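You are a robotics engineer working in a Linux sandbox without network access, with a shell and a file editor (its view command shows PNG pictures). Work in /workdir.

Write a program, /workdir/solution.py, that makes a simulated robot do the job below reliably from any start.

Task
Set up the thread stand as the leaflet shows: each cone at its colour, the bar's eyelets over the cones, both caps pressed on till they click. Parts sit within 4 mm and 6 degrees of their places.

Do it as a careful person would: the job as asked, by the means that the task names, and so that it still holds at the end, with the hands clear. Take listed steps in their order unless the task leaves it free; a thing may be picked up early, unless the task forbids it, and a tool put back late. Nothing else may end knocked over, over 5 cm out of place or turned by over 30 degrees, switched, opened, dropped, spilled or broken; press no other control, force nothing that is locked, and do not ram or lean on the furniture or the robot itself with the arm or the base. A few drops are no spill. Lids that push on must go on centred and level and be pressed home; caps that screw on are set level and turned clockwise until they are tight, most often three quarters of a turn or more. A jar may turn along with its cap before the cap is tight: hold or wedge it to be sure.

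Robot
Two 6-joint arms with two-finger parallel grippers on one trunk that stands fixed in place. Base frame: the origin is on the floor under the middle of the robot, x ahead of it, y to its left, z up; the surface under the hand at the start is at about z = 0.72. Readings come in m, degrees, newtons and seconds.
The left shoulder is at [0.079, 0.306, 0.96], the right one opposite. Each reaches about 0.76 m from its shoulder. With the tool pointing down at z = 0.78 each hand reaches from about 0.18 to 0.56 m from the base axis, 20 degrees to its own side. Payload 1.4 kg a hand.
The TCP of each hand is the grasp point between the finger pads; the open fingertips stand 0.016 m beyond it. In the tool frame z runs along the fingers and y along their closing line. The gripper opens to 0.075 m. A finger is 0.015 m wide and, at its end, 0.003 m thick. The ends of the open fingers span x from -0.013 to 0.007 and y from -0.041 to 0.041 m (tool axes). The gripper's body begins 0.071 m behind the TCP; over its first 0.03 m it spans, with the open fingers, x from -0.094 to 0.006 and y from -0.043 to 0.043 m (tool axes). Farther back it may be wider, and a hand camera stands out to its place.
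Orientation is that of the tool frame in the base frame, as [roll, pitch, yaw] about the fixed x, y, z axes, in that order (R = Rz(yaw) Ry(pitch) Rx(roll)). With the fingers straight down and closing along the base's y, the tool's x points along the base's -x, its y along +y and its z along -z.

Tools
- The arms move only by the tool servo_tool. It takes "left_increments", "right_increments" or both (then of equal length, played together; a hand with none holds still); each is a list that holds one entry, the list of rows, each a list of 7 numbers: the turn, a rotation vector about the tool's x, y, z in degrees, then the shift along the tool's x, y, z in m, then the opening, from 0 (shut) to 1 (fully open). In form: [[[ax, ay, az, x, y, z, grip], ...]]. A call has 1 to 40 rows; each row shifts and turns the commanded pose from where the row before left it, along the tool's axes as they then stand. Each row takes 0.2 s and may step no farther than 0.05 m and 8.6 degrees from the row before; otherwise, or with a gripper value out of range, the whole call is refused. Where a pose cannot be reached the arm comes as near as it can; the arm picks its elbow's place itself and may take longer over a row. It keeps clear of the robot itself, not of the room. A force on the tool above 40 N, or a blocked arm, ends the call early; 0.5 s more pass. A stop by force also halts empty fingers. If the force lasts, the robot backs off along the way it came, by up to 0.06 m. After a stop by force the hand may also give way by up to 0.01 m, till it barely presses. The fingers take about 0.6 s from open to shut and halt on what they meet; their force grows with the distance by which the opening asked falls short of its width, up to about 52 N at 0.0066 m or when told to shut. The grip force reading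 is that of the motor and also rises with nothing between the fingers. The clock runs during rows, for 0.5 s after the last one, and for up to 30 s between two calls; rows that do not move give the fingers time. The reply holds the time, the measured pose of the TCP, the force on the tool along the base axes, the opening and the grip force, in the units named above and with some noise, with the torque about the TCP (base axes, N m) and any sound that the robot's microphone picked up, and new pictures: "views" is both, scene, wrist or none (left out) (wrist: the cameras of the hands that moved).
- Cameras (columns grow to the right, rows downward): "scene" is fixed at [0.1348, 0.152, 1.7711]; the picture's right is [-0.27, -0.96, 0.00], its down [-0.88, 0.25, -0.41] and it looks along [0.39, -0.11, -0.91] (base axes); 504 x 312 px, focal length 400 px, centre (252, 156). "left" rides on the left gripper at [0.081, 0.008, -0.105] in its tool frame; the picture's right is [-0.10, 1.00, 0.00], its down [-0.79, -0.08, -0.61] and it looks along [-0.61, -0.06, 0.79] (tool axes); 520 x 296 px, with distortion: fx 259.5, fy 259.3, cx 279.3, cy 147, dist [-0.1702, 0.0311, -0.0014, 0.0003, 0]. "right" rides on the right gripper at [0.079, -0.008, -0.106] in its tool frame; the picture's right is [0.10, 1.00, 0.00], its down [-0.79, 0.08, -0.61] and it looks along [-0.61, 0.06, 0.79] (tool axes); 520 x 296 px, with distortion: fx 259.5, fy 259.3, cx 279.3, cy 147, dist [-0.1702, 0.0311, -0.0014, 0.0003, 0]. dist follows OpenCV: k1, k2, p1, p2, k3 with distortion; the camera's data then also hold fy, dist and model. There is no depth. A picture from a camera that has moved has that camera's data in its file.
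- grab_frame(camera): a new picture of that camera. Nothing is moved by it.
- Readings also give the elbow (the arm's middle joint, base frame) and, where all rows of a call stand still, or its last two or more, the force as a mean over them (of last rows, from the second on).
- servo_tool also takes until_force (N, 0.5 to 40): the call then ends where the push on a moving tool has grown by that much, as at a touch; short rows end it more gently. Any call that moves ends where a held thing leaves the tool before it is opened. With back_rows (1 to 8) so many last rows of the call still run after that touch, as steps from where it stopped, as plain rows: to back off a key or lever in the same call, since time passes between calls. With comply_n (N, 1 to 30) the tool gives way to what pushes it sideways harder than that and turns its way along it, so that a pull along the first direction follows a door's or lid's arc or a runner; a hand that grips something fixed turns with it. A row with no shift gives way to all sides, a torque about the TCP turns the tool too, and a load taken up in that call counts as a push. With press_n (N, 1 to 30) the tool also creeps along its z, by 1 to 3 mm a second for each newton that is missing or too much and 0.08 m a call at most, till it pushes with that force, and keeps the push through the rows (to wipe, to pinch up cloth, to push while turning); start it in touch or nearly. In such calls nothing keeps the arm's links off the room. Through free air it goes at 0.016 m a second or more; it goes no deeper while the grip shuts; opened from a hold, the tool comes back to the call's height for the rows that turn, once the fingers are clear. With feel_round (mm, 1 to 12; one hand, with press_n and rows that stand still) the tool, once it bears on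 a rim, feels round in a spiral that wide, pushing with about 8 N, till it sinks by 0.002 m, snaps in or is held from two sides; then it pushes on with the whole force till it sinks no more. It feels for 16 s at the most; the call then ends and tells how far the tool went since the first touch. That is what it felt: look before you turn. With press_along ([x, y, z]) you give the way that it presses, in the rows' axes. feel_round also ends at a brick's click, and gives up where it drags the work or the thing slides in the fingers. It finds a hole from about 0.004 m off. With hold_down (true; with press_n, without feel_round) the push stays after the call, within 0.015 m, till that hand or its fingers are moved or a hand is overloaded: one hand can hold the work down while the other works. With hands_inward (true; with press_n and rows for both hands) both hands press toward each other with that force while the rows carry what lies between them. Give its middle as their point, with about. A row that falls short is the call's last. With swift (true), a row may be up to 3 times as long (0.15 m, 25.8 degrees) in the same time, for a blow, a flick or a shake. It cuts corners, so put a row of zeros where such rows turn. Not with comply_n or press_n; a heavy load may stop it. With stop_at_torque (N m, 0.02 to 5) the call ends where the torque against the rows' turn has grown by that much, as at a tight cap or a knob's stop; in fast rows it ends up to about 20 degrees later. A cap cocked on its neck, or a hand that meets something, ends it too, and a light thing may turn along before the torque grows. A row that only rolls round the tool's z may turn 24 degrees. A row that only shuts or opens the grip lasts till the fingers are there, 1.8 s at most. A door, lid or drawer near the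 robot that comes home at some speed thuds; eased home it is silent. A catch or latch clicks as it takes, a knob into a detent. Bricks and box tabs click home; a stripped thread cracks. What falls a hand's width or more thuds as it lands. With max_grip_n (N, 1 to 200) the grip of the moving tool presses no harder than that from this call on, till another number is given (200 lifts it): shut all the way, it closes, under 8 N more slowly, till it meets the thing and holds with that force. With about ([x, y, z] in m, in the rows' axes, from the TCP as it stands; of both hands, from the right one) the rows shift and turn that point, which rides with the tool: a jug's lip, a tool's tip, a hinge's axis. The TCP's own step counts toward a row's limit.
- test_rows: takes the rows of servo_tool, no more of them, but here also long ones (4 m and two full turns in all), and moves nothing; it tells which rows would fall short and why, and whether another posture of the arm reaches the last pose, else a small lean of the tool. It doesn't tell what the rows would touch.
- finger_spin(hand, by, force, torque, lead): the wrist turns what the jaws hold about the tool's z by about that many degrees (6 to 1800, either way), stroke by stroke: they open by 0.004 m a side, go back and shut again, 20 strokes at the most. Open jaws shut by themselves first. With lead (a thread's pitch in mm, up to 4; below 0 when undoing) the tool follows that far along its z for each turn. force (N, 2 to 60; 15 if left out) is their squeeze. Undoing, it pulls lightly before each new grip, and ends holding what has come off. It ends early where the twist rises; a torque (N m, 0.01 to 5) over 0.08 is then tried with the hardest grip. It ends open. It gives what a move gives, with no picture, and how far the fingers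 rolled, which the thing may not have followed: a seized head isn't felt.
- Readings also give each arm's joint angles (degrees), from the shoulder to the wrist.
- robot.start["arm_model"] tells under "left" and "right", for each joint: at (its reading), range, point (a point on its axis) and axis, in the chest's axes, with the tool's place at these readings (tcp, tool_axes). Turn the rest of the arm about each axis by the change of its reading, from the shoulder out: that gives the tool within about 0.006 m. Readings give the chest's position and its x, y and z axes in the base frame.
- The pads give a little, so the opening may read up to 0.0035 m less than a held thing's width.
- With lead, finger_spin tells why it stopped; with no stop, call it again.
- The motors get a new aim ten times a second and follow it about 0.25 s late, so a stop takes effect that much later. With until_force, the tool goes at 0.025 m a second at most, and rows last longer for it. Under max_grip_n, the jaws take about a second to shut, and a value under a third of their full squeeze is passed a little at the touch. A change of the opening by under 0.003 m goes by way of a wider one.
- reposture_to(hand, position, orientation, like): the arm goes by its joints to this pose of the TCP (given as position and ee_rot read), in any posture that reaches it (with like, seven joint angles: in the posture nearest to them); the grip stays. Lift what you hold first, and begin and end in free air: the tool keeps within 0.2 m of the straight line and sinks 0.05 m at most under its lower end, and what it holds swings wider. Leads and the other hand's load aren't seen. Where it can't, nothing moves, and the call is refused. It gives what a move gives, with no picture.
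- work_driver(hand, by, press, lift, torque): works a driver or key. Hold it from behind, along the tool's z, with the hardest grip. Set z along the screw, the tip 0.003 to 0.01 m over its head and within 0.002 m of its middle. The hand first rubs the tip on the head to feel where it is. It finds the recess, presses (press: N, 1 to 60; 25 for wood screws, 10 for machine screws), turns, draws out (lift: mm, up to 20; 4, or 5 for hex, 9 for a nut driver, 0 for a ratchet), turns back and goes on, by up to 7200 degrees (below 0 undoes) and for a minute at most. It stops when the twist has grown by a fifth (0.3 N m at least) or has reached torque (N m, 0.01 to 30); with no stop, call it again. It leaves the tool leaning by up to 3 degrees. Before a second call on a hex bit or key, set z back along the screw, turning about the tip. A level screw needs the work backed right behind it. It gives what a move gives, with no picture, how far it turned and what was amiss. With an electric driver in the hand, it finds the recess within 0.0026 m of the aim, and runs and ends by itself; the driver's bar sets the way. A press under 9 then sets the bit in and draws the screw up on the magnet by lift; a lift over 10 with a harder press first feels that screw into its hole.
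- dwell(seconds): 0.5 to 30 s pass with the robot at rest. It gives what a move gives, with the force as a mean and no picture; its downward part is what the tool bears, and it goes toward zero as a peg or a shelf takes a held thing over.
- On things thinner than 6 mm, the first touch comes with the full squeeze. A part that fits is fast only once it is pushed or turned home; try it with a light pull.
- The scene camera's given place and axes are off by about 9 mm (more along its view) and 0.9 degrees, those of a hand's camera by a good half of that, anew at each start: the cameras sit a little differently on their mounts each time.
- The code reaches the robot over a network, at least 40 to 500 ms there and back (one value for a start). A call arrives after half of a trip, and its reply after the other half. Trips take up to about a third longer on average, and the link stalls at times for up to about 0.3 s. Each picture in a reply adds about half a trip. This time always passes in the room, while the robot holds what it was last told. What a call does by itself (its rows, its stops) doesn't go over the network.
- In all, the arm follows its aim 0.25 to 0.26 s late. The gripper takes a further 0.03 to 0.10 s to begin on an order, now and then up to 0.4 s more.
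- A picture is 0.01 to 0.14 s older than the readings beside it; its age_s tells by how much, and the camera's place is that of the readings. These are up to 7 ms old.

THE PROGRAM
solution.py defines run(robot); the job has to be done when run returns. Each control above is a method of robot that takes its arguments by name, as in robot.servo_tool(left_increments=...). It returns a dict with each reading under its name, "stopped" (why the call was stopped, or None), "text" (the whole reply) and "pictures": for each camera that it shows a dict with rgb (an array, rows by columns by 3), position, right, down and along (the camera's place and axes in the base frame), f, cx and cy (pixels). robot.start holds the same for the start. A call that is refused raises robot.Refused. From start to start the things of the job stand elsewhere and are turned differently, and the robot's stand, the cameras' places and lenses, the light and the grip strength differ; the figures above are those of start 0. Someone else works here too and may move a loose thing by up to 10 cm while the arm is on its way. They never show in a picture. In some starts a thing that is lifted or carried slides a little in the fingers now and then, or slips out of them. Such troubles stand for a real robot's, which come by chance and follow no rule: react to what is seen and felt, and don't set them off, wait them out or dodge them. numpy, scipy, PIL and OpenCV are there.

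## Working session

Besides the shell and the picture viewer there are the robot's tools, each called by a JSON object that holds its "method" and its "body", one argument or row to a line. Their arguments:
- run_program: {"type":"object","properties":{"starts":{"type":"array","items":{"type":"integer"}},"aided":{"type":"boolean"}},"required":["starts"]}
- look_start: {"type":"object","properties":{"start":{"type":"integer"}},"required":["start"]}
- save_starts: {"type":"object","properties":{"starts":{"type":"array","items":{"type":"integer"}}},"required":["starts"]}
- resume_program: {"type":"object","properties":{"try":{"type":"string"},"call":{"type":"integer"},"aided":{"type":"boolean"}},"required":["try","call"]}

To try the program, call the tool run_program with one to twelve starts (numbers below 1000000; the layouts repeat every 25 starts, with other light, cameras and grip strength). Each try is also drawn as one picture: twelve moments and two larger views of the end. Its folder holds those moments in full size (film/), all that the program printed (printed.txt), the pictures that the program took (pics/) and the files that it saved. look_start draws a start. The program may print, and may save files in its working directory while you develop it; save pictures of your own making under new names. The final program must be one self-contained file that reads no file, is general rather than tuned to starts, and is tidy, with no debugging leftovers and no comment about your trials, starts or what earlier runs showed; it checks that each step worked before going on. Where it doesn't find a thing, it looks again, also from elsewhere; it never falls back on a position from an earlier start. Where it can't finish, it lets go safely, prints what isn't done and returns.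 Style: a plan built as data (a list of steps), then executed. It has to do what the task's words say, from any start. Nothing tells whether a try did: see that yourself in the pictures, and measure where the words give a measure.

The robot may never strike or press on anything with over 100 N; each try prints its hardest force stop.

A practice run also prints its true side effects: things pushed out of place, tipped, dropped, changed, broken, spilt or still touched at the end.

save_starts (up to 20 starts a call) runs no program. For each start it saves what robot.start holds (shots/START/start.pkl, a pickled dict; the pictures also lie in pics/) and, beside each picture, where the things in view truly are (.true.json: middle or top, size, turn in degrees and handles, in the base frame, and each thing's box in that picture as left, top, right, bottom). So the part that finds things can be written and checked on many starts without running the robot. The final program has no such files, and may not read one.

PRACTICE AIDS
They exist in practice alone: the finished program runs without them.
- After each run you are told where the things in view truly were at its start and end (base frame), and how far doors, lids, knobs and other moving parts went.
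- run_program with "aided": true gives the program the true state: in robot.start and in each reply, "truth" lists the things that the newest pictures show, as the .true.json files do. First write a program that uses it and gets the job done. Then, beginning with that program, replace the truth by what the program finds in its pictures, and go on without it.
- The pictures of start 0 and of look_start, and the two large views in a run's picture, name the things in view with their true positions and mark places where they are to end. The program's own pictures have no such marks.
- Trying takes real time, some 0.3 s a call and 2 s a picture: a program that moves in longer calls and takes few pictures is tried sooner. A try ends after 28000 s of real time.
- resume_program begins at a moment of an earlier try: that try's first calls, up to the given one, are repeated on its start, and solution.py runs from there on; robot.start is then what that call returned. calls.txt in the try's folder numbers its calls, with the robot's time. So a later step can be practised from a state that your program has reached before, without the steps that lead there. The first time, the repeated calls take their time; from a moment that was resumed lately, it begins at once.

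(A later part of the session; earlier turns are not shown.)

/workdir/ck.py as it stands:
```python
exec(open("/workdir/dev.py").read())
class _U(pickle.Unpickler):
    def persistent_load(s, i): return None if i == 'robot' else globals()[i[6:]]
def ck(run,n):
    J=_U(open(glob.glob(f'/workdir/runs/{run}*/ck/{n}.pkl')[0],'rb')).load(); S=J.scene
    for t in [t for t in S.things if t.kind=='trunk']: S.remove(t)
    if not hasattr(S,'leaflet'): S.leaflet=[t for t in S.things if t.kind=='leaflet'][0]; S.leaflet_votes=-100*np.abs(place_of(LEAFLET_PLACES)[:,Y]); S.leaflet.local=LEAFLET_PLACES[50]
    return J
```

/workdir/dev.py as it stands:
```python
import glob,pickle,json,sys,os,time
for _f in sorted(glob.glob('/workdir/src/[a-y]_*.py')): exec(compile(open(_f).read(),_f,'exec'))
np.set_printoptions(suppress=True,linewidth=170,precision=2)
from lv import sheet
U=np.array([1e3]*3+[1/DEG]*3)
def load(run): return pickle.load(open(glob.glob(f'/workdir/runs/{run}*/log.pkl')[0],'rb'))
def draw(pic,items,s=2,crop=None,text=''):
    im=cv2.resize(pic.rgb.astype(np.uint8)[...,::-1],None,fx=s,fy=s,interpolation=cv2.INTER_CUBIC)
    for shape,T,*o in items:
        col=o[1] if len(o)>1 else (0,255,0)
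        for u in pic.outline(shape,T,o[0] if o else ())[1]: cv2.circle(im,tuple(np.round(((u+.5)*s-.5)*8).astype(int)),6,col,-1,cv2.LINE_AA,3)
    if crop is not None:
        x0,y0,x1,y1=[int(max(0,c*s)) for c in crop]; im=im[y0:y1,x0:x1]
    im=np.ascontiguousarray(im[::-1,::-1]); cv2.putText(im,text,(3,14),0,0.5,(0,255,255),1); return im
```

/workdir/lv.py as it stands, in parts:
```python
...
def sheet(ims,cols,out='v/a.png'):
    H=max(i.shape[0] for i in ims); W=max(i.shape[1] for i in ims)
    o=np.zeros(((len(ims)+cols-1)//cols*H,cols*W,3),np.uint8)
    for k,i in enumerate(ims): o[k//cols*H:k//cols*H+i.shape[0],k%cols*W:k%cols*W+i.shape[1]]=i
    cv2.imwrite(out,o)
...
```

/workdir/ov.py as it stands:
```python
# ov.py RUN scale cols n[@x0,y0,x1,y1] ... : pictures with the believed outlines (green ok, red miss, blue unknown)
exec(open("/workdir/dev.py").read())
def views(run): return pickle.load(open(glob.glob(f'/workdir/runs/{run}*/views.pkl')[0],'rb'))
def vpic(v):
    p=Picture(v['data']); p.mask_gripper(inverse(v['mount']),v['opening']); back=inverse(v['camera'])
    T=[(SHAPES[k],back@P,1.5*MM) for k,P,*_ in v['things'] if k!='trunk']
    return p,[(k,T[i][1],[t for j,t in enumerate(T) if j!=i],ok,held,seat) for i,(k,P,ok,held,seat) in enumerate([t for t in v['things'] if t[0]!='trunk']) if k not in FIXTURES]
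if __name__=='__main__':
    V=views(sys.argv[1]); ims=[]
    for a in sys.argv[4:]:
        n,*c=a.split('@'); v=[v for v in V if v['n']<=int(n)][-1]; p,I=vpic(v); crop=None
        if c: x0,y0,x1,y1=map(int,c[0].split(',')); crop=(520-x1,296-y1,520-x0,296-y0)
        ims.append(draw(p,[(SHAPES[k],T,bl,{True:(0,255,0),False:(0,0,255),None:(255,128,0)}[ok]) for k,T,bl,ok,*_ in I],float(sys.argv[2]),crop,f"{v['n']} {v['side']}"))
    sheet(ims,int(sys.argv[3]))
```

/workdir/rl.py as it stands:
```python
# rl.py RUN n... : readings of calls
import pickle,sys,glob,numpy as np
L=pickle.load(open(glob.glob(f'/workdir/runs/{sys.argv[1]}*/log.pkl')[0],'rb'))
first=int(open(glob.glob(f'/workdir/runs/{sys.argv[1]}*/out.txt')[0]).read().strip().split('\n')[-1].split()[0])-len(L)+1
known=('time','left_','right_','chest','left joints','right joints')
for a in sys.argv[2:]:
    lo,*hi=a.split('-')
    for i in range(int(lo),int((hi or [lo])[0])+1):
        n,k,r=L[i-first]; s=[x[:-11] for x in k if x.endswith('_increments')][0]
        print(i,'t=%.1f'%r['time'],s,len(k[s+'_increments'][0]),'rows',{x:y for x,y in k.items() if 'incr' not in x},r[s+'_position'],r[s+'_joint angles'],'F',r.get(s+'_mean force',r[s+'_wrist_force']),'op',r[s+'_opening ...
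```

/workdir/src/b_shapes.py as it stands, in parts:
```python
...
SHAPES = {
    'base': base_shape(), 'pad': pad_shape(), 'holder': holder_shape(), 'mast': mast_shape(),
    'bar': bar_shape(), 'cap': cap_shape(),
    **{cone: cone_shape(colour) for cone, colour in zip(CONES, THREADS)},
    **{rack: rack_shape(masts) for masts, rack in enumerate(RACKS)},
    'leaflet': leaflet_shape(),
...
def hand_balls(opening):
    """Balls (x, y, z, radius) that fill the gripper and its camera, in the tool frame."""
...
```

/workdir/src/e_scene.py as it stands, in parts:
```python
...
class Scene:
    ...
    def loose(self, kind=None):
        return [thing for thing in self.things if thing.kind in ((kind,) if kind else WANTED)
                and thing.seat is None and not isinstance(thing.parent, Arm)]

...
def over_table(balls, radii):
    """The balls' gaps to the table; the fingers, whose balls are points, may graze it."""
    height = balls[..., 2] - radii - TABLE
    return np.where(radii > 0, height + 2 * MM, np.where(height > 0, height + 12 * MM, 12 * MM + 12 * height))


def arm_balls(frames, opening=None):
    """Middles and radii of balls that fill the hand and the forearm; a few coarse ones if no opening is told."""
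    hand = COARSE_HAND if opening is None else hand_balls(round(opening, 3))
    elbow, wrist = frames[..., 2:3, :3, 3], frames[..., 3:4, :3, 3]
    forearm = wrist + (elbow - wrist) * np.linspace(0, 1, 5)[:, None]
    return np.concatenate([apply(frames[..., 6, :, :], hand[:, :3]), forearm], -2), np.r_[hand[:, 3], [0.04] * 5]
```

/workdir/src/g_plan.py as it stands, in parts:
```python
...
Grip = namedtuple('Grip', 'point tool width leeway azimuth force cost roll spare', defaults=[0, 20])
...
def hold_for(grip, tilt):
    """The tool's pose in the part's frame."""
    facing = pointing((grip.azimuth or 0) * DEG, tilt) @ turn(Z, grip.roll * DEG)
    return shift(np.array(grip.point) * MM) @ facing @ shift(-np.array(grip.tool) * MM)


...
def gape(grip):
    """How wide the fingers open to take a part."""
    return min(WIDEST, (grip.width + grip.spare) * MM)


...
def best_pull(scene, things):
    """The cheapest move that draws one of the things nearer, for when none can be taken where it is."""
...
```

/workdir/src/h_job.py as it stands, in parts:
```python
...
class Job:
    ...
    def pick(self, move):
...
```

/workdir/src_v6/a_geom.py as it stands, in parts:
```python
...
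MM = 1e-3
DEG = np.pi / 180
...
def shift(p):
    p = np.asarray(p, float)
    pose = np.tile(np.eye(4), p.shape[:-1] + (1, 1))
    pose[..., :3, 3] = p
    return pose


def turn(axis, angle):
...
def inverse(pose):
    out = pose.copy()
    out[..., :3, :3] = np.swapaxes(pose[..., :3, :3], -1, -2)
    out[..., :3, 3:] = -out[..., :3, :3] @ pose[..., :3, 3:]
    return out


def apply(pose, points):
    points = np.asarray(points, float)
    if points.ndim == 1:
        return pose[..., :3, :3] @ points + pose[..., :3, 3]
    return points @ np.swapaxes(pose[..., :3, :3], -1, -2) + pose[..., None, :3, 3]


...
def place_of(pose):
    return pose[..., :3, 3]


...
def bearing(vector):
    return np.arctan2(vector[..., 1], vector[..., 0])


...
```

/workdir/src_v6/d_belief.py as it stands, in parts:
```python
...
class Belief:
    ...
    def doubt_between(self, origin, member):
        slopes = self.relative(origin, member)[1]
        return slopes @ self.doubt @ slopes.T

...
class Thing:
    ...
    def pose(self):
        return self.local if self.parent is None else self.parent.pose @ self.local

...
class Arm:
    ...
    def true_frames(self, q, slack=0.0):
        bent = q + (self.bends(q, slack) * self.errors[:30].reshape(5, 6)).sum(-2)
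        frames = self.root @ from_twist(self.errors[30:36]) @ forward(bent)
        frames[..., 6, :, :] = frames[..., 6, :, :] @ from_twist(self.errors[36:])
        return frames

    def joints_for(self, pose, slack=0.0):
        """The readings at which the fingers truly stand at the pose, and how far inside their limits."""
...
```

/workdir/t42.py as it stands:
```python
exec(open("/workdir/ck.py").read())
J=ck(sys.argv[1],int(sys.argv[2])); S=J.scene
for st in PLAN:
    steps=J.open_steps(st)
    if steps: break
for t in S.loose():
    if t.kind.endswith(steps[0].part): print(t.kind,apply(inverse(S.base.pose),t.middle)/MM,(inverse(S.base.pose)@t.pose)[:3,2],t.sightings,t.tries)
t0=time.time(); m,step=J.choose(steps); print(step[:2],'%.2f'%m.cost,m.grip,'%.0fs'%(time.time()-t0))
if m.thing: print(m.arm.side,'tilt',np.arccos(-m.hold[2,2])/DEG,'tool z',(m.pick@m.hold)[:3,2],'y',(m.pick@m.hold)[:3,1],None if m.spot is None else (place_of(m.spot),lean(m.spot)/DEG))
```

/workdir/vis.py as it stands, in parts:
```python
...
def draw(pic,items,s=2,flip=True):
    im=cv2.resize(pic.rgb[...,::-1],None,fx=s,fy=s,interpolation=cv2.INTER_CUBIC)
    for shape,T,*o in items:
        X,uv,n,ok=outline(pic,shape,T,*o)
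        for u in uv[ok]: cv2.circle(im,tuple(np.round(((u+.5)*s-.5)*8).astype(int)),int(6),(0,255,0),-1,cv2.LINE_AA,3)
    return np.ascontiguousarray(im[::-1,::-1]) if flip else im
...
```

```bash
cd /workdir && python ov.py 025_start109 1.5 2 137 138 141 146; cat > t44.py <<'E'
exec(open("/workdir/ck.py").read())
for run,n in (('025_start109',136),('019_start34',133),('024_start59',None)):
    if n is None:
        n=int([l for l in open(glob.glob(f'/workdir/runs/{run}/out.txt')[0]) if '(0, 0, 22)' in l][0].split()[0])
    J=ck(run,n); S=J.scene; t=max(S.loose('holder'),key=lambda t:t.pose[0,3]); arm=S.arms[0]
    m=best_pull(S,[t]); print(run,n,place_of(t.pose)/MM,np.sqrt(np.diag(S.belief.doubt_between(S.base,t))[:3])/MM,m.grip.roll,np.arccos(-m.hold[2,2])/DEG,arm.joints_for(m.pick@m.hold)[0]/DEG,arm.errors[:6]/DEG)
E
python t44.py; for r in 023_start34 024_start59; do grep -A9 "(0, 0, 22)" runs/$r/out.txt | cut -c1-200; done
```

```text
025_start109 136 [ 780.53 -355.75  719.61] [0.39 0.25 0.15] -39 59.99999999999998 [ -1.4   87.33  19.54  11.17   3.12 -37.94] [ 0.04  0.06  0.43  1.57 -0.41  0.63]
019_start34 133 [ 784.48 -363.    719.71] [0.51 0.31 0.17] -39 59.99999999999998 [ -1.27  87.23  19.84  10.97   3.21 -37.84] [-0.27  0.05  0.85  1.39 -0.53  0.7 ]
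024_start59 148 [ 782.14 -362.82  719.72] [0.49 0.28 0.17] -39 59.99999999999998 [ -1.33  87.63  18.73  11.83   3.18 -37.98] [-0.12 -0.41  0.55  1.46 -0.4   0.79]
133 == ('holder', 3) ('relay', array([ 0.74, -0.36,  0.72]), np.float64(0.02768687775123709)) right (0, 0, 22) cost 1.45 tilt 60 [ 0.78 -0.36  0.72] lean 0
135 grasp off [-1.97  1.22 -1.33] strain 0.9
136 opening 27.2
138 lower [ 2.34 -0.55  6.19]
139 lower [ 3.9  -0.28  6.14]
141 CHECKPOINT t=507 real=59
141 == ('holder', 3) direct right (0, 0, 23.5) cost 1.52 tilt 57 [ 0.77 -0.36  0.72] lean 0
143 grasp off [-1.29  0.77 -1.02] strain 0.0
144 opening 24.099999999999998
146 held True [ 0.57 -0.7   0.8  -1.52  0.4   0.04]
148 == ('holder', 3) ('relay', array([ 0.74, -0.36,  0.72]), np.float64(0.05868605262487606)) right (0, 0, 22) cost 1.47 tilt 60 [ 0.78 -0.36  0.72] lean 0
150 grasp off [ 0.4  -2.24 -1.12] strain 0.0
151 opening 27.0
154 CHECKPOINT t=518 real=1129
154 == ('holder', 3) direct right (0, 0, 23.5) cost 0.87 tilt 55 [ 0.75 -0.36  0.72] lean 0
156 grasp off [1.5  0.44 2.5 ] strain 0.0
157 grasp off [-0.89 -0.72 -1.72] strain 0.0
158 opening 23.900000000000002
160 held True [-0.18 -0.12 -0.   -0.21  0.32  0.  ]
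161 aim [-1.01 -0.42 -2.05] 0.1 deg
```

View /workdir/v/a.png

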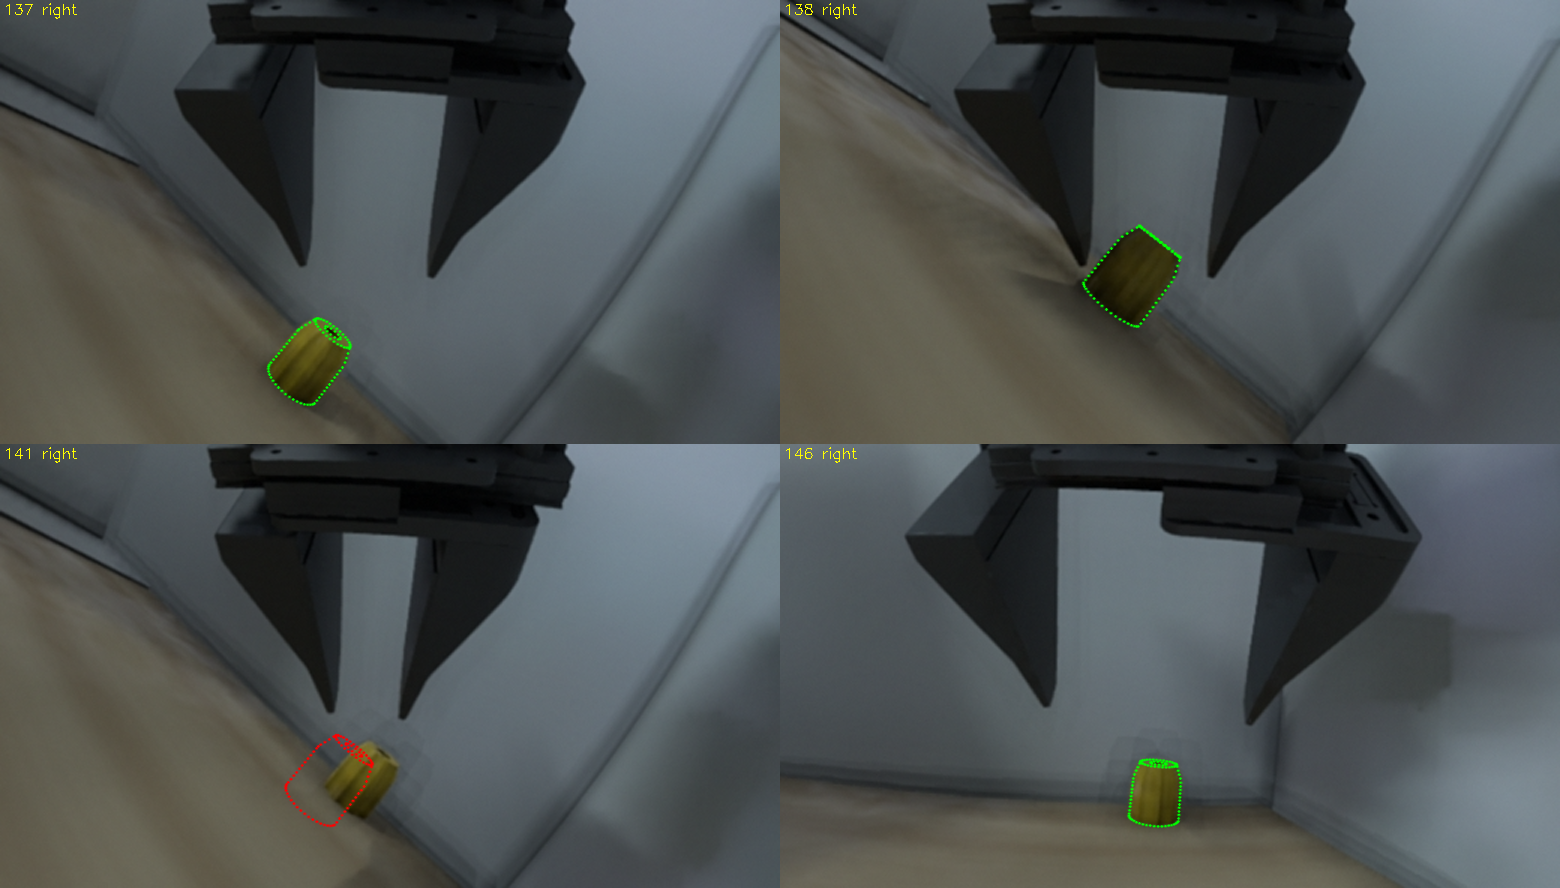

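```bash
cd /workdir && cat > t45.py <<'E'
exec(open("/workdir/ck.py").read())
J=ck('025_start109',136); S=J.scene; t=max(S.loose('holder'),key=lambda t:t.pose[0,3]); arm=S.arms[0]
P=t.pose@turn(Z,bearing(place_of(t.pose)-place_of(arm.root))); out=P[:3,0]
def spare(tool,el=16):
    d=np.arange(-40,40,0.5)*MM; q,room=arm.joints_for(shift(np.outer(d,out))@tool); ok=q[:,2]>el*DEG
    return d[ok].max()/MM if ok.any() else -99
for z in (20,23,26,28):
  for roll in (0,-15,-25,-32,-39,-46,-55,-65,25,39):
    g=Grip((0,0,z),(1,0,12),26,(3.5,2),None,10,0,roll,14); b=hand_balls(round(gape(g),3)); best=None
    for tilt in np.arange(50,80,0.5):
        tool=P@hold_for(g,tilt*DEG); gaps=over_table(apply(tool,b[:,:3]),b[:,3]); 
        q,_=arm.joints_for(shift(-0.02*out)@tool); fb,fr=arm_balls(arm.true_frames(q),gape(g)); gaps=over_table(fb,fr)
        if gaps.min()<1.5*MM: break
        best=tilt,tool
    k=gaps.argmin(); corners=np.array([(6.2,s*12.8,15.6) for s in(1,-1)]+[(-4.5,s*12.8,15.7) for s in (1,-1)])*MM
    c=apply(inverse(P)@best[1],corners)/MM
    print('z',z,'roll',roll,'tilt',best[0],'spare',spare(best[1]),'limit',(b[k]/MM if k<len(b) else 'arm'),'corners r,z',c[:,[0,2]].round(0).tolist())
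E
python t45.py
```

```text
z 20 roll 0 tilt 56.5 spare -17.0 limit [  80.    0. -106.   19.] corners r,z [[0.0, 14.0], [0.0, 14.0], [6.0, 23.0], [6.0, 23.0]]
z 20 roll -15 tilt 57.5 spare -17.5 limit [  80.    0. -106.   19.] corners r,z [[-1.0, 11.0], [2.0, 17.0], [4.0, 20.0], [8.0, 25.0]]
z 20 roll -25 tilt 59.0 spare -15.0 limit [  80.    0. -106.   19.] corners r,z [[-2.0, 9.0], [3.0, 19.0], [3.0, 18.0], [9.0, 27.0]]
z 20 roll -32 tilt 60.5 spare -12.0 limit [  80.    0. -106.   19.] corners r,z [[-2.0, 8.0], [4.0, 20.0], [2.0, 16.0], [9.0, 28.0]]
z 20 roll -39 tilt 63.0 spare -7.0 limit [  80.    0. -106.   19.] corners r,z [[-2.0, 8.0], [5.0, 22.0], [2.0, 15.0], [9.0, 29.0]]
z 20 roll -46 tilt 65.5 spare -3.0 limit [  80.    0. -106.   19.] corners r,z [[-2.0, 7.0], [6.0, 24.0], [1.0, 14.0], [9.0, 30.0]]
z 20 roll -55 tilt 57.0 spare -21.0 limit [ 6.8 22.7 15.9  0. ] corners r,z [[-4.0, 7.0], [7.0, 24.0], [-1.0, 12.0], [11.0, 29.0]]
z 20 roll -65 tilt 53.0 spare -29.5 limit [ 6.8 22.7 15.9  0. ] corners r,z [[-5.0, 7.0], [9.0, 25.0], [-3.0, 10.0], [11.0, 29.0]]
z 20 roll 25 tilt 59.0 spare -2.0 limit [  80.    0. -106.   19.] corners r,z [[3.0, 19.0], [-2.0, 9.0], [9.0, 27.0], [3.0, 18.0]]
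z 20 roll 39 tilt 63.0 spare 12.0 limit [  80.    0. -106.   19.] corners r,z [[5.0, 22.0], [-2.0, 8.0], [9.0, 29.0], [2.0, 15.0]]
z 23 roll 0 tilt 57.5 spare -14.0 limit [  80.    0. -106.   19.] corners r,z [[0.0, 17.0], [0.0, 17.0], [6.0, 26.0], [6.0, 26.0]]
z 23 roll -15 tilt 58.5 spare -14.5 limit [  80.    0. -106.   19.] corners r,z [[-1.0, 14.0], [2.0, 20.0], [4.0, 23.0], [8.0, 28.0]]
z 23 roll -25 tilt 60.5 spare -11.0 limit [  80.    0. -106.   19.] corners r,z [[-2.0, 12.0], [3.0, 22.0], [3.0, 21.0], [8.0, 30.0]]
z 23 roll -32 tilt 62.0 spare -8.0 limit [  80.    0. -106.   19.] corners r,z [[-2.0, 11.0], [4.0, 23.0], [2.0, 19.0], [9.0, 31.0]]
z 23 roll -39 tilt 64.0 spare -4.5 limit [  80.    0. -106.   19.] corners r,z [[-2.0, 11.0], [5.0, 25.0], [2.0, 18.0], [9.0, 32.0]]
z 23 roll -46 tilt 66.5 spare -0.5 limit [  80.    0. -106.   19.] corners r,z [[-2.0, 10.0], [6.0, 27.0], [1.0, 17.0], [9.0, 33.0]]
z 23 roll -55 tilt 70.5 spare 4.0 limit [  80.    0. -106.   19.] corners r,z [[-1.0, 9.0], [6.0, 29.0], [1.0, 15.0], [8.0, 35.0]]
z 23 roll -65 tilt 74.0 spare 5.5 limit [  7.2  43.2 -49.8   0. ] corners r,z [[-0.0, 9.0], [6.0, 31.0], [1.0, 13.0], [7.0, 35.0]]
z 23 roll 25 tilt 60.5 spare 2.0 limit [  80.    0. -106.   19.] corners r,z [[3.0, 22.0], [-2.0, 12.0], [8.0, 30.0], [3.0, 21.0]]
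z 23 roll 39 tilt 64.0 spare 14.5 limit [  80.    0. -106.   19.] corners r,z [[5.0, 25.0], [-2.0, 11.0], [9.0, 32.0], [2.0, 18.0]]
z 26 roll 0 tilt 59.0 spare -9.5 limit [  80.    0. -106.   19.] corners r,z [[0.0, 20.0], [0.0, 20.0], [6.0, 29.0], [6.0, 29.0]]
z 26 roll -15 tilt 60.0 spare -10.0 limit [  80.    0. -106.   19.] corners r,z [[-1.0, 17.0], [2.0, 23.0], [4.0, 26.0], [8.0, 32.0]]
z 26 roll -25 tilt 61.5 spare -8.0 limit [  80.    0. -106.   19.] corners r,z [[-2.0, 15.0], [3.0, 25.0], [3.0, 24.0], [8.0, 33.0]]
z 26 roll -32 tilt 63.5 spare -4.5 limit [  80.    0. -106.   19.] corners r,z [[-2.0, 14.0], [4.0, 27.0], [2.0, 22.0], [8.0, 35.0]]
z 26 roll -39 tilt 65.5 spare -1.0 limit [  80.    0. -106.   19.] corners r,z [[-2.0, 13.0], [5.0, 28.0], [2.0, 21.0], [8.0, 36.0]]
z 26 roll -46 tilt 68.0 spare 2.5 limit [  80.    0. -106.   19.] corners r,z [[-1.0, 13.0], [5.0, 30.0], [1.0, 20.0], [8.0, 37.0]]
z 26 roll -55 tilt 72.0 spare 6.0 limit [  80.    0. -106.   19.] corners r,z [[-1.0, 12.0], [6.0, 32.0], [1.0, 18.0], [8.0, 38.0]]
z 26 roll -65 tilt 76.5 spare 7.0 limit [  7.2  43.2 -49.8   0. ] corners r,z [[0.0, 12.0], [6.0, 34.0], [1.0, 16.0], [7.0, 39.0]]
z 26 roll 25 tilt 61.5 spare 4.5 limit [  80.    0. -106.   19.] corners r,z [[3.0, 25.0], [-2.0, 15.0], [8.0, 33.0], [3.0, 24.0]]
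z 26 roll 39 tilt 65.5 spare 17.5 limit [  80.    0. -106.   19.] corners r,z [[5.0, 28.0], [-2.0, 13.0], [8.0, 36.0], [2.0, 21.0]]
z 28 roll 0 tilt 59.5 spare -8.0 limit [  80.    0. -106.   19.] corners r,z [[0.0, 22.0], [0.0, 22.0], [6.0, 31.0], [6.0, 31.0]]
z 28 roll -15 tilt 60.5 spare -8.5 limit [  80.    0. -106.   19.] corners r,z [[-1.0, 19.0], [2.0, 25.0], [4.0, 28.0], [7.0, 34.0]]
z 28 roll -25 tilt 62.5 spare -5.5 limit [  80.    0. -106.   19.] corners r,z [[-1.0, 17.0], [4.0, 27.0], [3.0, 26.0], [8.0, 36.0]]
z 28 roll -32 tilt 64.0 spare -3.0 limit [  80.    0. -106.   19.] corners r,z [[-2.0, 16.0], [4.0, 29.0], [2.0, 24.0], [8.0, 37.0]]
z 28 roll -39 tilt 66.5 spare 1.0 limit [  80.    0. -106.   19.] corners r,z [[-2.0, 15.0], [5.0, 30.0], [2.0, 23.0], [8.0, 38.0]]
z 28 roll -46 tilt 69.0 spare 4.0 limit [  80.    0. -106.   19.] corners r,z [[-1.0, 15.0], [5.0, 32.0], [2.0, 22.0], [8.0, 39.0]]
z 28 roll -55 tilt 73.0 spare 7.5 limit [  80.    0. -106.   19.] corners r,z [[-0.0, 14.0], [6.0, 34.0], [1.0, 20.0], [8.0, 40.0]]
z 28 roll -65 tilt 78.0 spare 8.0 limit [  7.2  43.2 -49.8   0. ] corners r,z [[1.0, 14.0], [5.0, 36.0], [2.0, 18.0], [7.0, 41.0]]
z 28 roll 25 tilt 62.5 spare 7.5 limit [  80.    0. -106.   19.] corners r,z [[4.0, 27.0], [-1.0, 17.0], [8.0, 36.0], [3.0, 26.0]]
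z 28 roll 39 tilt 66.5 spare 20.0 limit [  80.    0. -106.   19.] corners r,z [[5.0, 30.0], [-2.0, 15.0], [8.0, 38.0], [2.0, 23.0]]
```

```bash
cd /workdir && sed -i 's/^P=t.pose@turn(Z,/P=shift(place_of(t.pose))@turn(Z,/; s/for z in (20,23,26,28)/for z in (20,23,26)/; s/for roll in (0,-15,-25,-32,-39,-46,-55,-65,25,39)/for roll in (0,-15,-25,-32,-39,-46,-55,15,25,32,39,46)/' t45.py && python - <<'E'
s=open('/workdir/t45.py').read()
s=s.replace("'spare',spare(best[1]),'limit',(b[k]/MM if k<len(b) else 'arm'),","'spare',[spare(P@turn(Z,s*DEG)@inverse(P)@best[1]).item() for s in (-8,-4,0,4,8)],")
open('/workdir/t45.py','w').write(s)
E
python t45.py
```

```text
z 20 roll 0 tilt 56.5 spare [-12.0, -10.5, -10.0, -10.5, -11.5] corners r,z [[0.0, 14.0], [0.0, 14.0], [6.0, 23.0], [6.0, 23.0]]
z 20 roll -15 tilt 57.5 spare [-10.5, -8.5, -7.0, -6.0, -6.5] corners r,z [[-1.0, 11.0], [2.0, 17.0], [4.0, 20.0], [8.0, 25.0]]
z 20 roll -25 tilt 59.0 spare [-7.0, -4.0, -2.0, -1.0, -0.5] corners r,z [[-2.0, 9.0], [3.0, 19.0], [3.0, 18.0], [9.0, 27.0]]
z 20 roll -32 tilt 60.5 spare [-3.5, 0.0, 2.5, 4.0, 5.0] corners r,z [[-2.0, 8.0], [4.0, 20.0], [2.0, 16.0], [9.0, 28.0]]
z 20 roll -39 tilt 62.5 spare [1.0, 4.5, 7.5, 9.5, 11.0] corners r,z [[-2.0, 8.0], [5.0, 22.0], [2.0, 15.0], [9.0, 29.0]]
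z 20 roll -46 tilt 65.5 spare [6.5, 10.5, 14.0, 16.5, 18.0] corners r,z [[-2.0, 7.0], [6.0, 24.0], [1.0, 14.0], [9.0, 30.0]]
z 20 roll -55 tilt 56.5 spare [-11.0, -6.5, -2.5, 0.0, 2.0] corners r,z [[-4.0, 7.0], [7.0, 24.0], [-1.0, 12.0], [11.0, 29.0]]
z 20 roll 15 tilt 57.5 spare [-6.5, -6.0, -6.5, -8.0, -10.5] corners r,z [[2.0, 17.0], [-1.0, 11.0], [8.0, 25.0], [4.0, 20.0]]
z 20 roll 25 tilt 59.0 spare [-0.5, -0.5, -1.5, -4.0, -6.5] corners r,z [[3.0, 19.0], [-2.0, 9.0], [9.0, 27.0], [3.0, 18.0]]
z 20 roll 32 tilt 60.5 spare [5.0, 4.5, 3.0, 0.5, -3.0] corners r,z [[4.0, 20.0], [-2.0, 8.0], [9.0, 28.0], [2.0, 16.0]]
z 20 roll 39 tilt 62.5 spare [11.0, 10.0, 8.0, 5.0, 1.5] corners r,z [[5.0, 22.0], [-2.0, 8.0], [9.0, 29.0], [2.0, 15.0]]
z 20 roll 46 tilt 65.5 spare [18.0, 17.0, 14.5, 11.5, 7.0] corners r,z [[6.0, 24.0], [-2.0, 7.0], [9.0, 30.0], [1.0, 14.0]]
z 23 roll 0 tilt 57.5 spare [-9.0, -7.5, -7.0, -7.5, -8.5] corners r,z [[0.0, 17.0], [0.0, 17.0], [6.0, 26.0], [6.0, 26.0]]
z 23 roll -15 tilt 58.5 spare [-7.5, -5.5, -4.0, -3.5, -3.5] corners r,z [[-1.0, 14.0], [2.0, 20.0], [4.0, 23.0], [8.0, 28.0]]
z 23 roll -25 tilt 60.0 spare [-4.5, -1.5, 1.0, 2.0, 2.5] corners r,z [[-2.0, 12.0], [3.0, 22.0], [3.0, 21.0], [8.0, 30.0]]
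z 23 roll -32 tilt 62.0 spare [0.0, 3.5, 6.0, 8.0, 8.5] corners r,z [[-2.0, 11.0], [4.0, 23.0], [2.0, 19.0], [9.0, 31.0]]
z 23 roll -39 tilt 64.0 spare [4.0, 8.0, 11.0, 13.0, 14.0] corners r,z [[-2.0, 11.0], [5.0, 25.0], [2.0, 18.0], [9.0, 32.0]]
z 23 roll -46 tilt 66.5 spare [8.5, 13.0, 16.5, 18.5, 20.0] corners r,z [[-2.0, 10.0], [6.0, 27.0], [1.0, 17.0], [9.0, 33.0]]
z 23 roll -55 tilt 70.5 spare [13.5, 18.5, 22.0, 25.0, 27.0] corners r,z [[-1.0, 9.0], [6.0, 29.0], [1.0, 15.0], [8.0, 35.0]]
z 23 roll 15 tilt 58.5 spare [-3.5, -3.0, -3.5, -5.0, -7.5] corners r,z [[2.0, 20.0], [-1.0, 14.0], [8.0, 28.0], [4.0, 23.0]]
z 23 roll 25 tilt 60.0 spare [2.5, 2.0, 1.0, -1.0, -4.0] corners r,z [[3.0, 22.0], [-2.0, 12.0], [8.0, 30.0], [3.0, 21.0]]
z 23 roll 32 tilt 62.0 spare [8.5, 8.0, 6.5, 4.0, 0.5] corners r,z [[4.0, 23.0], [-2.0, 11.0], [9.0, 31.0], [2.0, 19.0]]
z 23 roll 39 tilt 64.0 spare [14.5, 13.5, 11.5, 8.5, 5.0] corners r,z [[5.0, 25.0], [-2.0, 11.0], [9.0, 32.0], [2.0, 18.0]]
z 23 roll 46 tilt 66.5 spare [20.5, 19.0, 16.5, 13.5, 9.5] corners r,z [[6.0, 27.0], [-2.0, 10.0], [9.0, 33.0], [1.0, 17.0]]
z 26 roll 0 tilt 59.0 spare [-4.5, -3.0, -3.0, -3.0, -4.5] corners r,z [[0.0, 20.0], [0.0, 20.0], [6.0, 29.0], [6.0, 29.0]]
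z 26 roll -15 tilt 60.0 spare [-3.5, -1.5, 0.0, 1.0, 0.5] corners r,z [[-1.0, 17.0], [2.0, 23.0], [4.0, 26.0], [8.0, 32.0]]
z 26 roll -25 tilt 61.5 spare [-0.5, 2.5, 4.5, 6.0, 6.0] corners r,z [[-2.0, 15.0], [3.0, 25.0], [3.0, 24.0], [8.0, 33.0]]
z 26 roll -32 tilt 63.0 spare [2.5, 6.0, 8.5, 10.5, 11.0] corners r,z [[-2.0, 14.0], [4.0, 26.0], [2.0, 22.0], [8.0, 35.0]]
z 26 roll -39 tilt 65.5 spare [7.5, 11.5, 14.5, 16.5, 17.5] corners r,z [[-2.0, 13.0], [5.0, 28.0], [2.0, 21.0], [8.0, 36.0]]
z 26 roll -46 tilt 68.0 spare [11.5, 15.5, 19.0, 21.5, 23.0] corners r,z [[-1.0, 13.0], [5.0, 30.0], [1.0, 20.0], [8.0, 37.0]]
z 26 roll -55 tilt 72.0 spare [15.5, 20.5, 24.5, 27.0, 29.0] corners r,z [[-1.0, 12.0], [6.0, 32.0], [1.0, 18.0], [8.0, 38.0]]
z 26 roll 15 tilt 60.0 spare [0.5, 1.0, 0.5, -1.0, -3.5] corners r,z [[2.0, 23.0], [-1.0, 17.0], [8.0, 32.0], [4.0, 26.0]]
z 26 roll 25 tilt 61.5 spare [6.5, 6.0, 5.0, 3.0, 0.0] corners r,z [[3.0, 25.0], [-2.0, 15.0], [8.0, 33.0], [3.0, 24.0]]
z 26 roll 32 tilt 63.0 spare [11.5, 10.5, 9.0, 6.5, 3.0] corners r,z [[4.0, 26.0], [-2.0, 14.0], [8.0, 35.0], [2.0, 22.0]]
z 26 roll 39 tilt 65.5 spare [17.5, 16.5, 15.0, 12.0, 8.0] corners r,z [[5.0, 28.0], [-2.0, 13.0], [8.0, 36.0], [2.0, 21.0]]
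z 26 roll 46 tilt 68.0 spare [23.0, 22.0, 19.5, 16.5, 12.0] corners r,z [[5.0, 30.0], [-1.0, 13.0], [8.0, 37.0], [1.0, 20.0]]
```

```bash
cd /workdir && echo "import resource; print('peak MB',resource.getrusage(resource.RUSAGE_SELF).ru_maxrss//1024)" >> t42.py && python t42.py 025_start110 184; sed -n 50,64p runs/025_start110/out.txt | cut -c1-200; python rl.py 025_start110 56-60 2>&1 | tail -12 | cut -c1-250
```

```text
brown cone [-137.05   79.96   21.61] [-0.96  0.25 -0.1 ] 2 0
('cone', 1) 1.98 Grip(point=(0, 0, 60), tool=(-3, 0, 2), width=40, leeway=(4, 4), azimuth=None, force=35, cost=0, roll=0, spare=20) 11s
left tilt 109.99999999999996 tool z [-0.23  0.07 -0.97] y [0.27 0.96 0.  ] (array([0.39, 0.22, 0.75]), np.float64(96.0))
peak MB 1462
51 grasp off [-0.11  0.73  0.4 ] strain 0.0
52 opening 49.0
54 held True [ 1.57 -0.47  2.45 -2.4  -0.25 -0.01]
55 aim [-1.48 -0.97 -2.94] 0.6 deg
56 held True [ 0.46  0.1  -0.04 -0.01 -0.13 -0.  ]
56 engage [  0.15  -0.28 -10.34]
57 lower [ 0.09 -0.48  3.25]
58 lower [-0.26 -0.52  2.88]
59 STOPPED stopped in row 1 (right hand): the force on the tool passed its limit at 40 N (the readings are from after the stop); the commanded pose is now the measured one
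59 MISHAP stopped in row 1 (right hand): the force on the tool passed its limit at 40 N (the readings are from after the stop); the commanded pose is now the measured one
59 CHECKPOINT t=187 real=422
59 == ('holder', 0) direct right (0, 0, 17) cost 0.27 tilt 30 [ 0.47 -0.22  0.72] lean 0
63 grasp off [0.81 0.28 1.7 ] strain 0.0
64 opening 24.6
68 FORCED DROP holder 0.58 [51.12 -5.23 89.71]
Traceback (most recent call last):
  File "/workdir/rl.py", line 3, in <module>
    L=pickle.load(open(glob.glob(f'/workdir/runs/{sys.argv[1]}*/log.pkl')[0],'rb'))
                       ~~~~~~~~~~~~~~~~~~~~~~~~~~~~~~~~~~~~~~~~~~~~~~~~~~^^^
IndexError: list index out of range
```

```bash
cd /workdir && cat > mv.py <<'E'
# mv.py scale cols RUN:n ... : views from several runs
exec(open("/workdir/ov.py").read().split("if __name__")[0])
ims=[]
for a in sys.argv[3:]:
    run,n=a.split(':'); V=views(run); v=[v for v in V if v['n']<=int(n)][-1]; p,I=vpic(v); only=os.environ.get('K','')
    ims.append(draw(p,[(SHAPES[k],T,bl,{True:(0,255,0),False:(0,0,255),None:(255,128,0)}[ok]) for k,T,bl,ok,held,seat in I if k.endswith(only) and not (only and seat)],float(sys.argv[1]),None,f"{run[-3:]} {v['n']} {v['side']}"))
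sheet(ims,int(sys.argv[2]))
E
K=mast python mv.py 1 3 025_start100:207 025_start100:213 025_start100:217 025_start103:178 025_start107:188 025_start111:176 025_start111:194 025_start105:178 025_start105:205 025_start108:175 025_start108:193 025_start106:180
```

```text
(no output)
```

View /workdir/v/a.png

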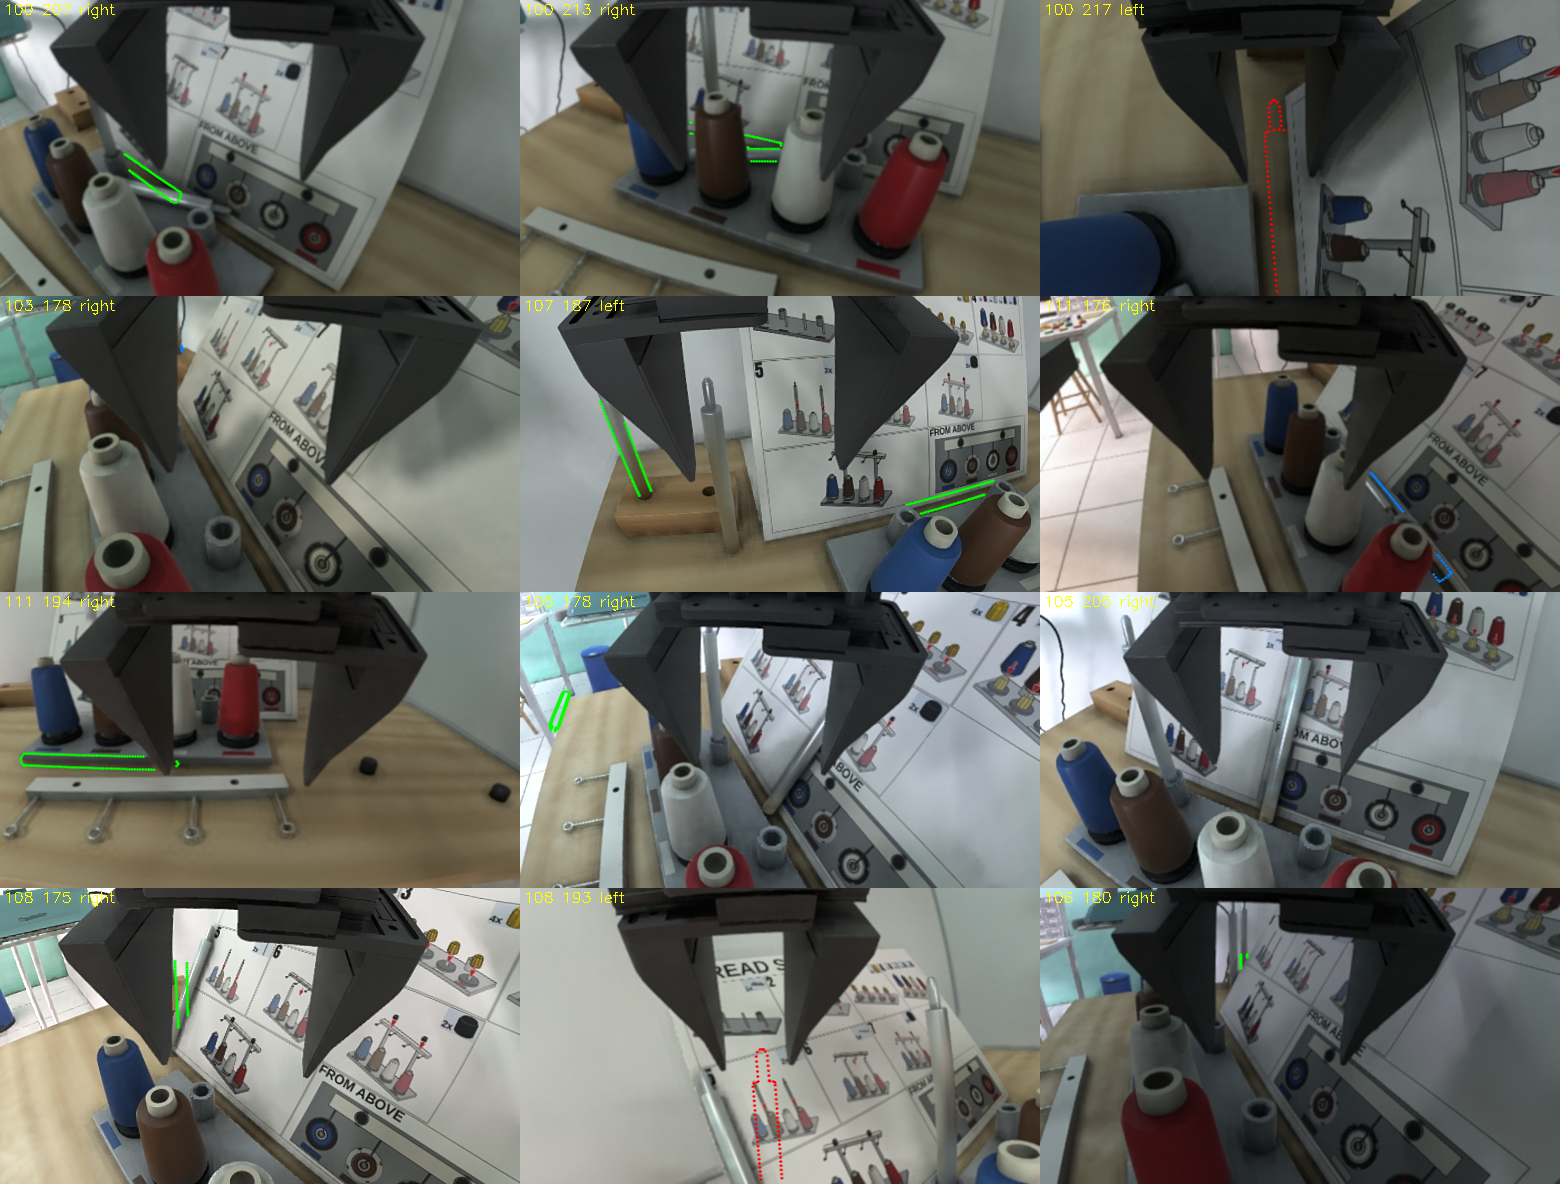

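```bash
cd /workdir && K=cone python mv.py 1 3 025_start102:160 025_start102:162 025_start102:166 && cp v/a.png v/b.png && K=cap python mv.py 1 3 025_start104:253 025_start104:258 025_start104:260 && cp v/a.png v/c.png && K=bar python mv.py 1 3 025_start101:224 025_start101:226 025_start101:228 && python - <<'E'
import cv2,numpy as np
cv2.imwrite('/workdir/v/a.png',np.concatenate([cv2.imread('/workdir/v/%s.png'%n) for n in 'bca']))
E
sed -n '/^158 seek/,$p' runs/025_start102/out.txt | head -16 | cut -c1-200
```

```text
158 seek white cone [0.47 0.05 0.85]
161 look at [0.47 0.05 0.74] left 0 [0.33 0.13 0.96]
163 look at [ 0.6  -0.06  0.78] right -30 [ 0.45 -0.07  0.93]
164 look at [ 0.6  -0.06  0.78] right 40 [ 0.51 -0.19  0.93]
166 look at [0.47 0.05 0.74] left 60 [0.32 0.03 0.96]
167 look at [0.47 0.05 0.74] left -60 [0.42 0.2  0.96]
168 look at [0.6  0.01 0.77] left -30 [0.5  0.13 0.93]
169 look at [0.6  0.01 0.77] left 40 [0.45 0.06 0.93]
171 view (0.36, -0.13, 0.97, 30, 0) []
173 look at [0.38 0.11 0.76] left -30 [0.3  0.21 0.94]
174 look at [0.38 0.11 0.76] left 40 [0.25 0.11 0.94]
174    misses [('white cone', 0.42, 97, 1.3, 0.81)]
Traceback (most recent call last):
  File "solution.py", line 2251, in run
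    job.work()
    ~~~~~~~~^^
```

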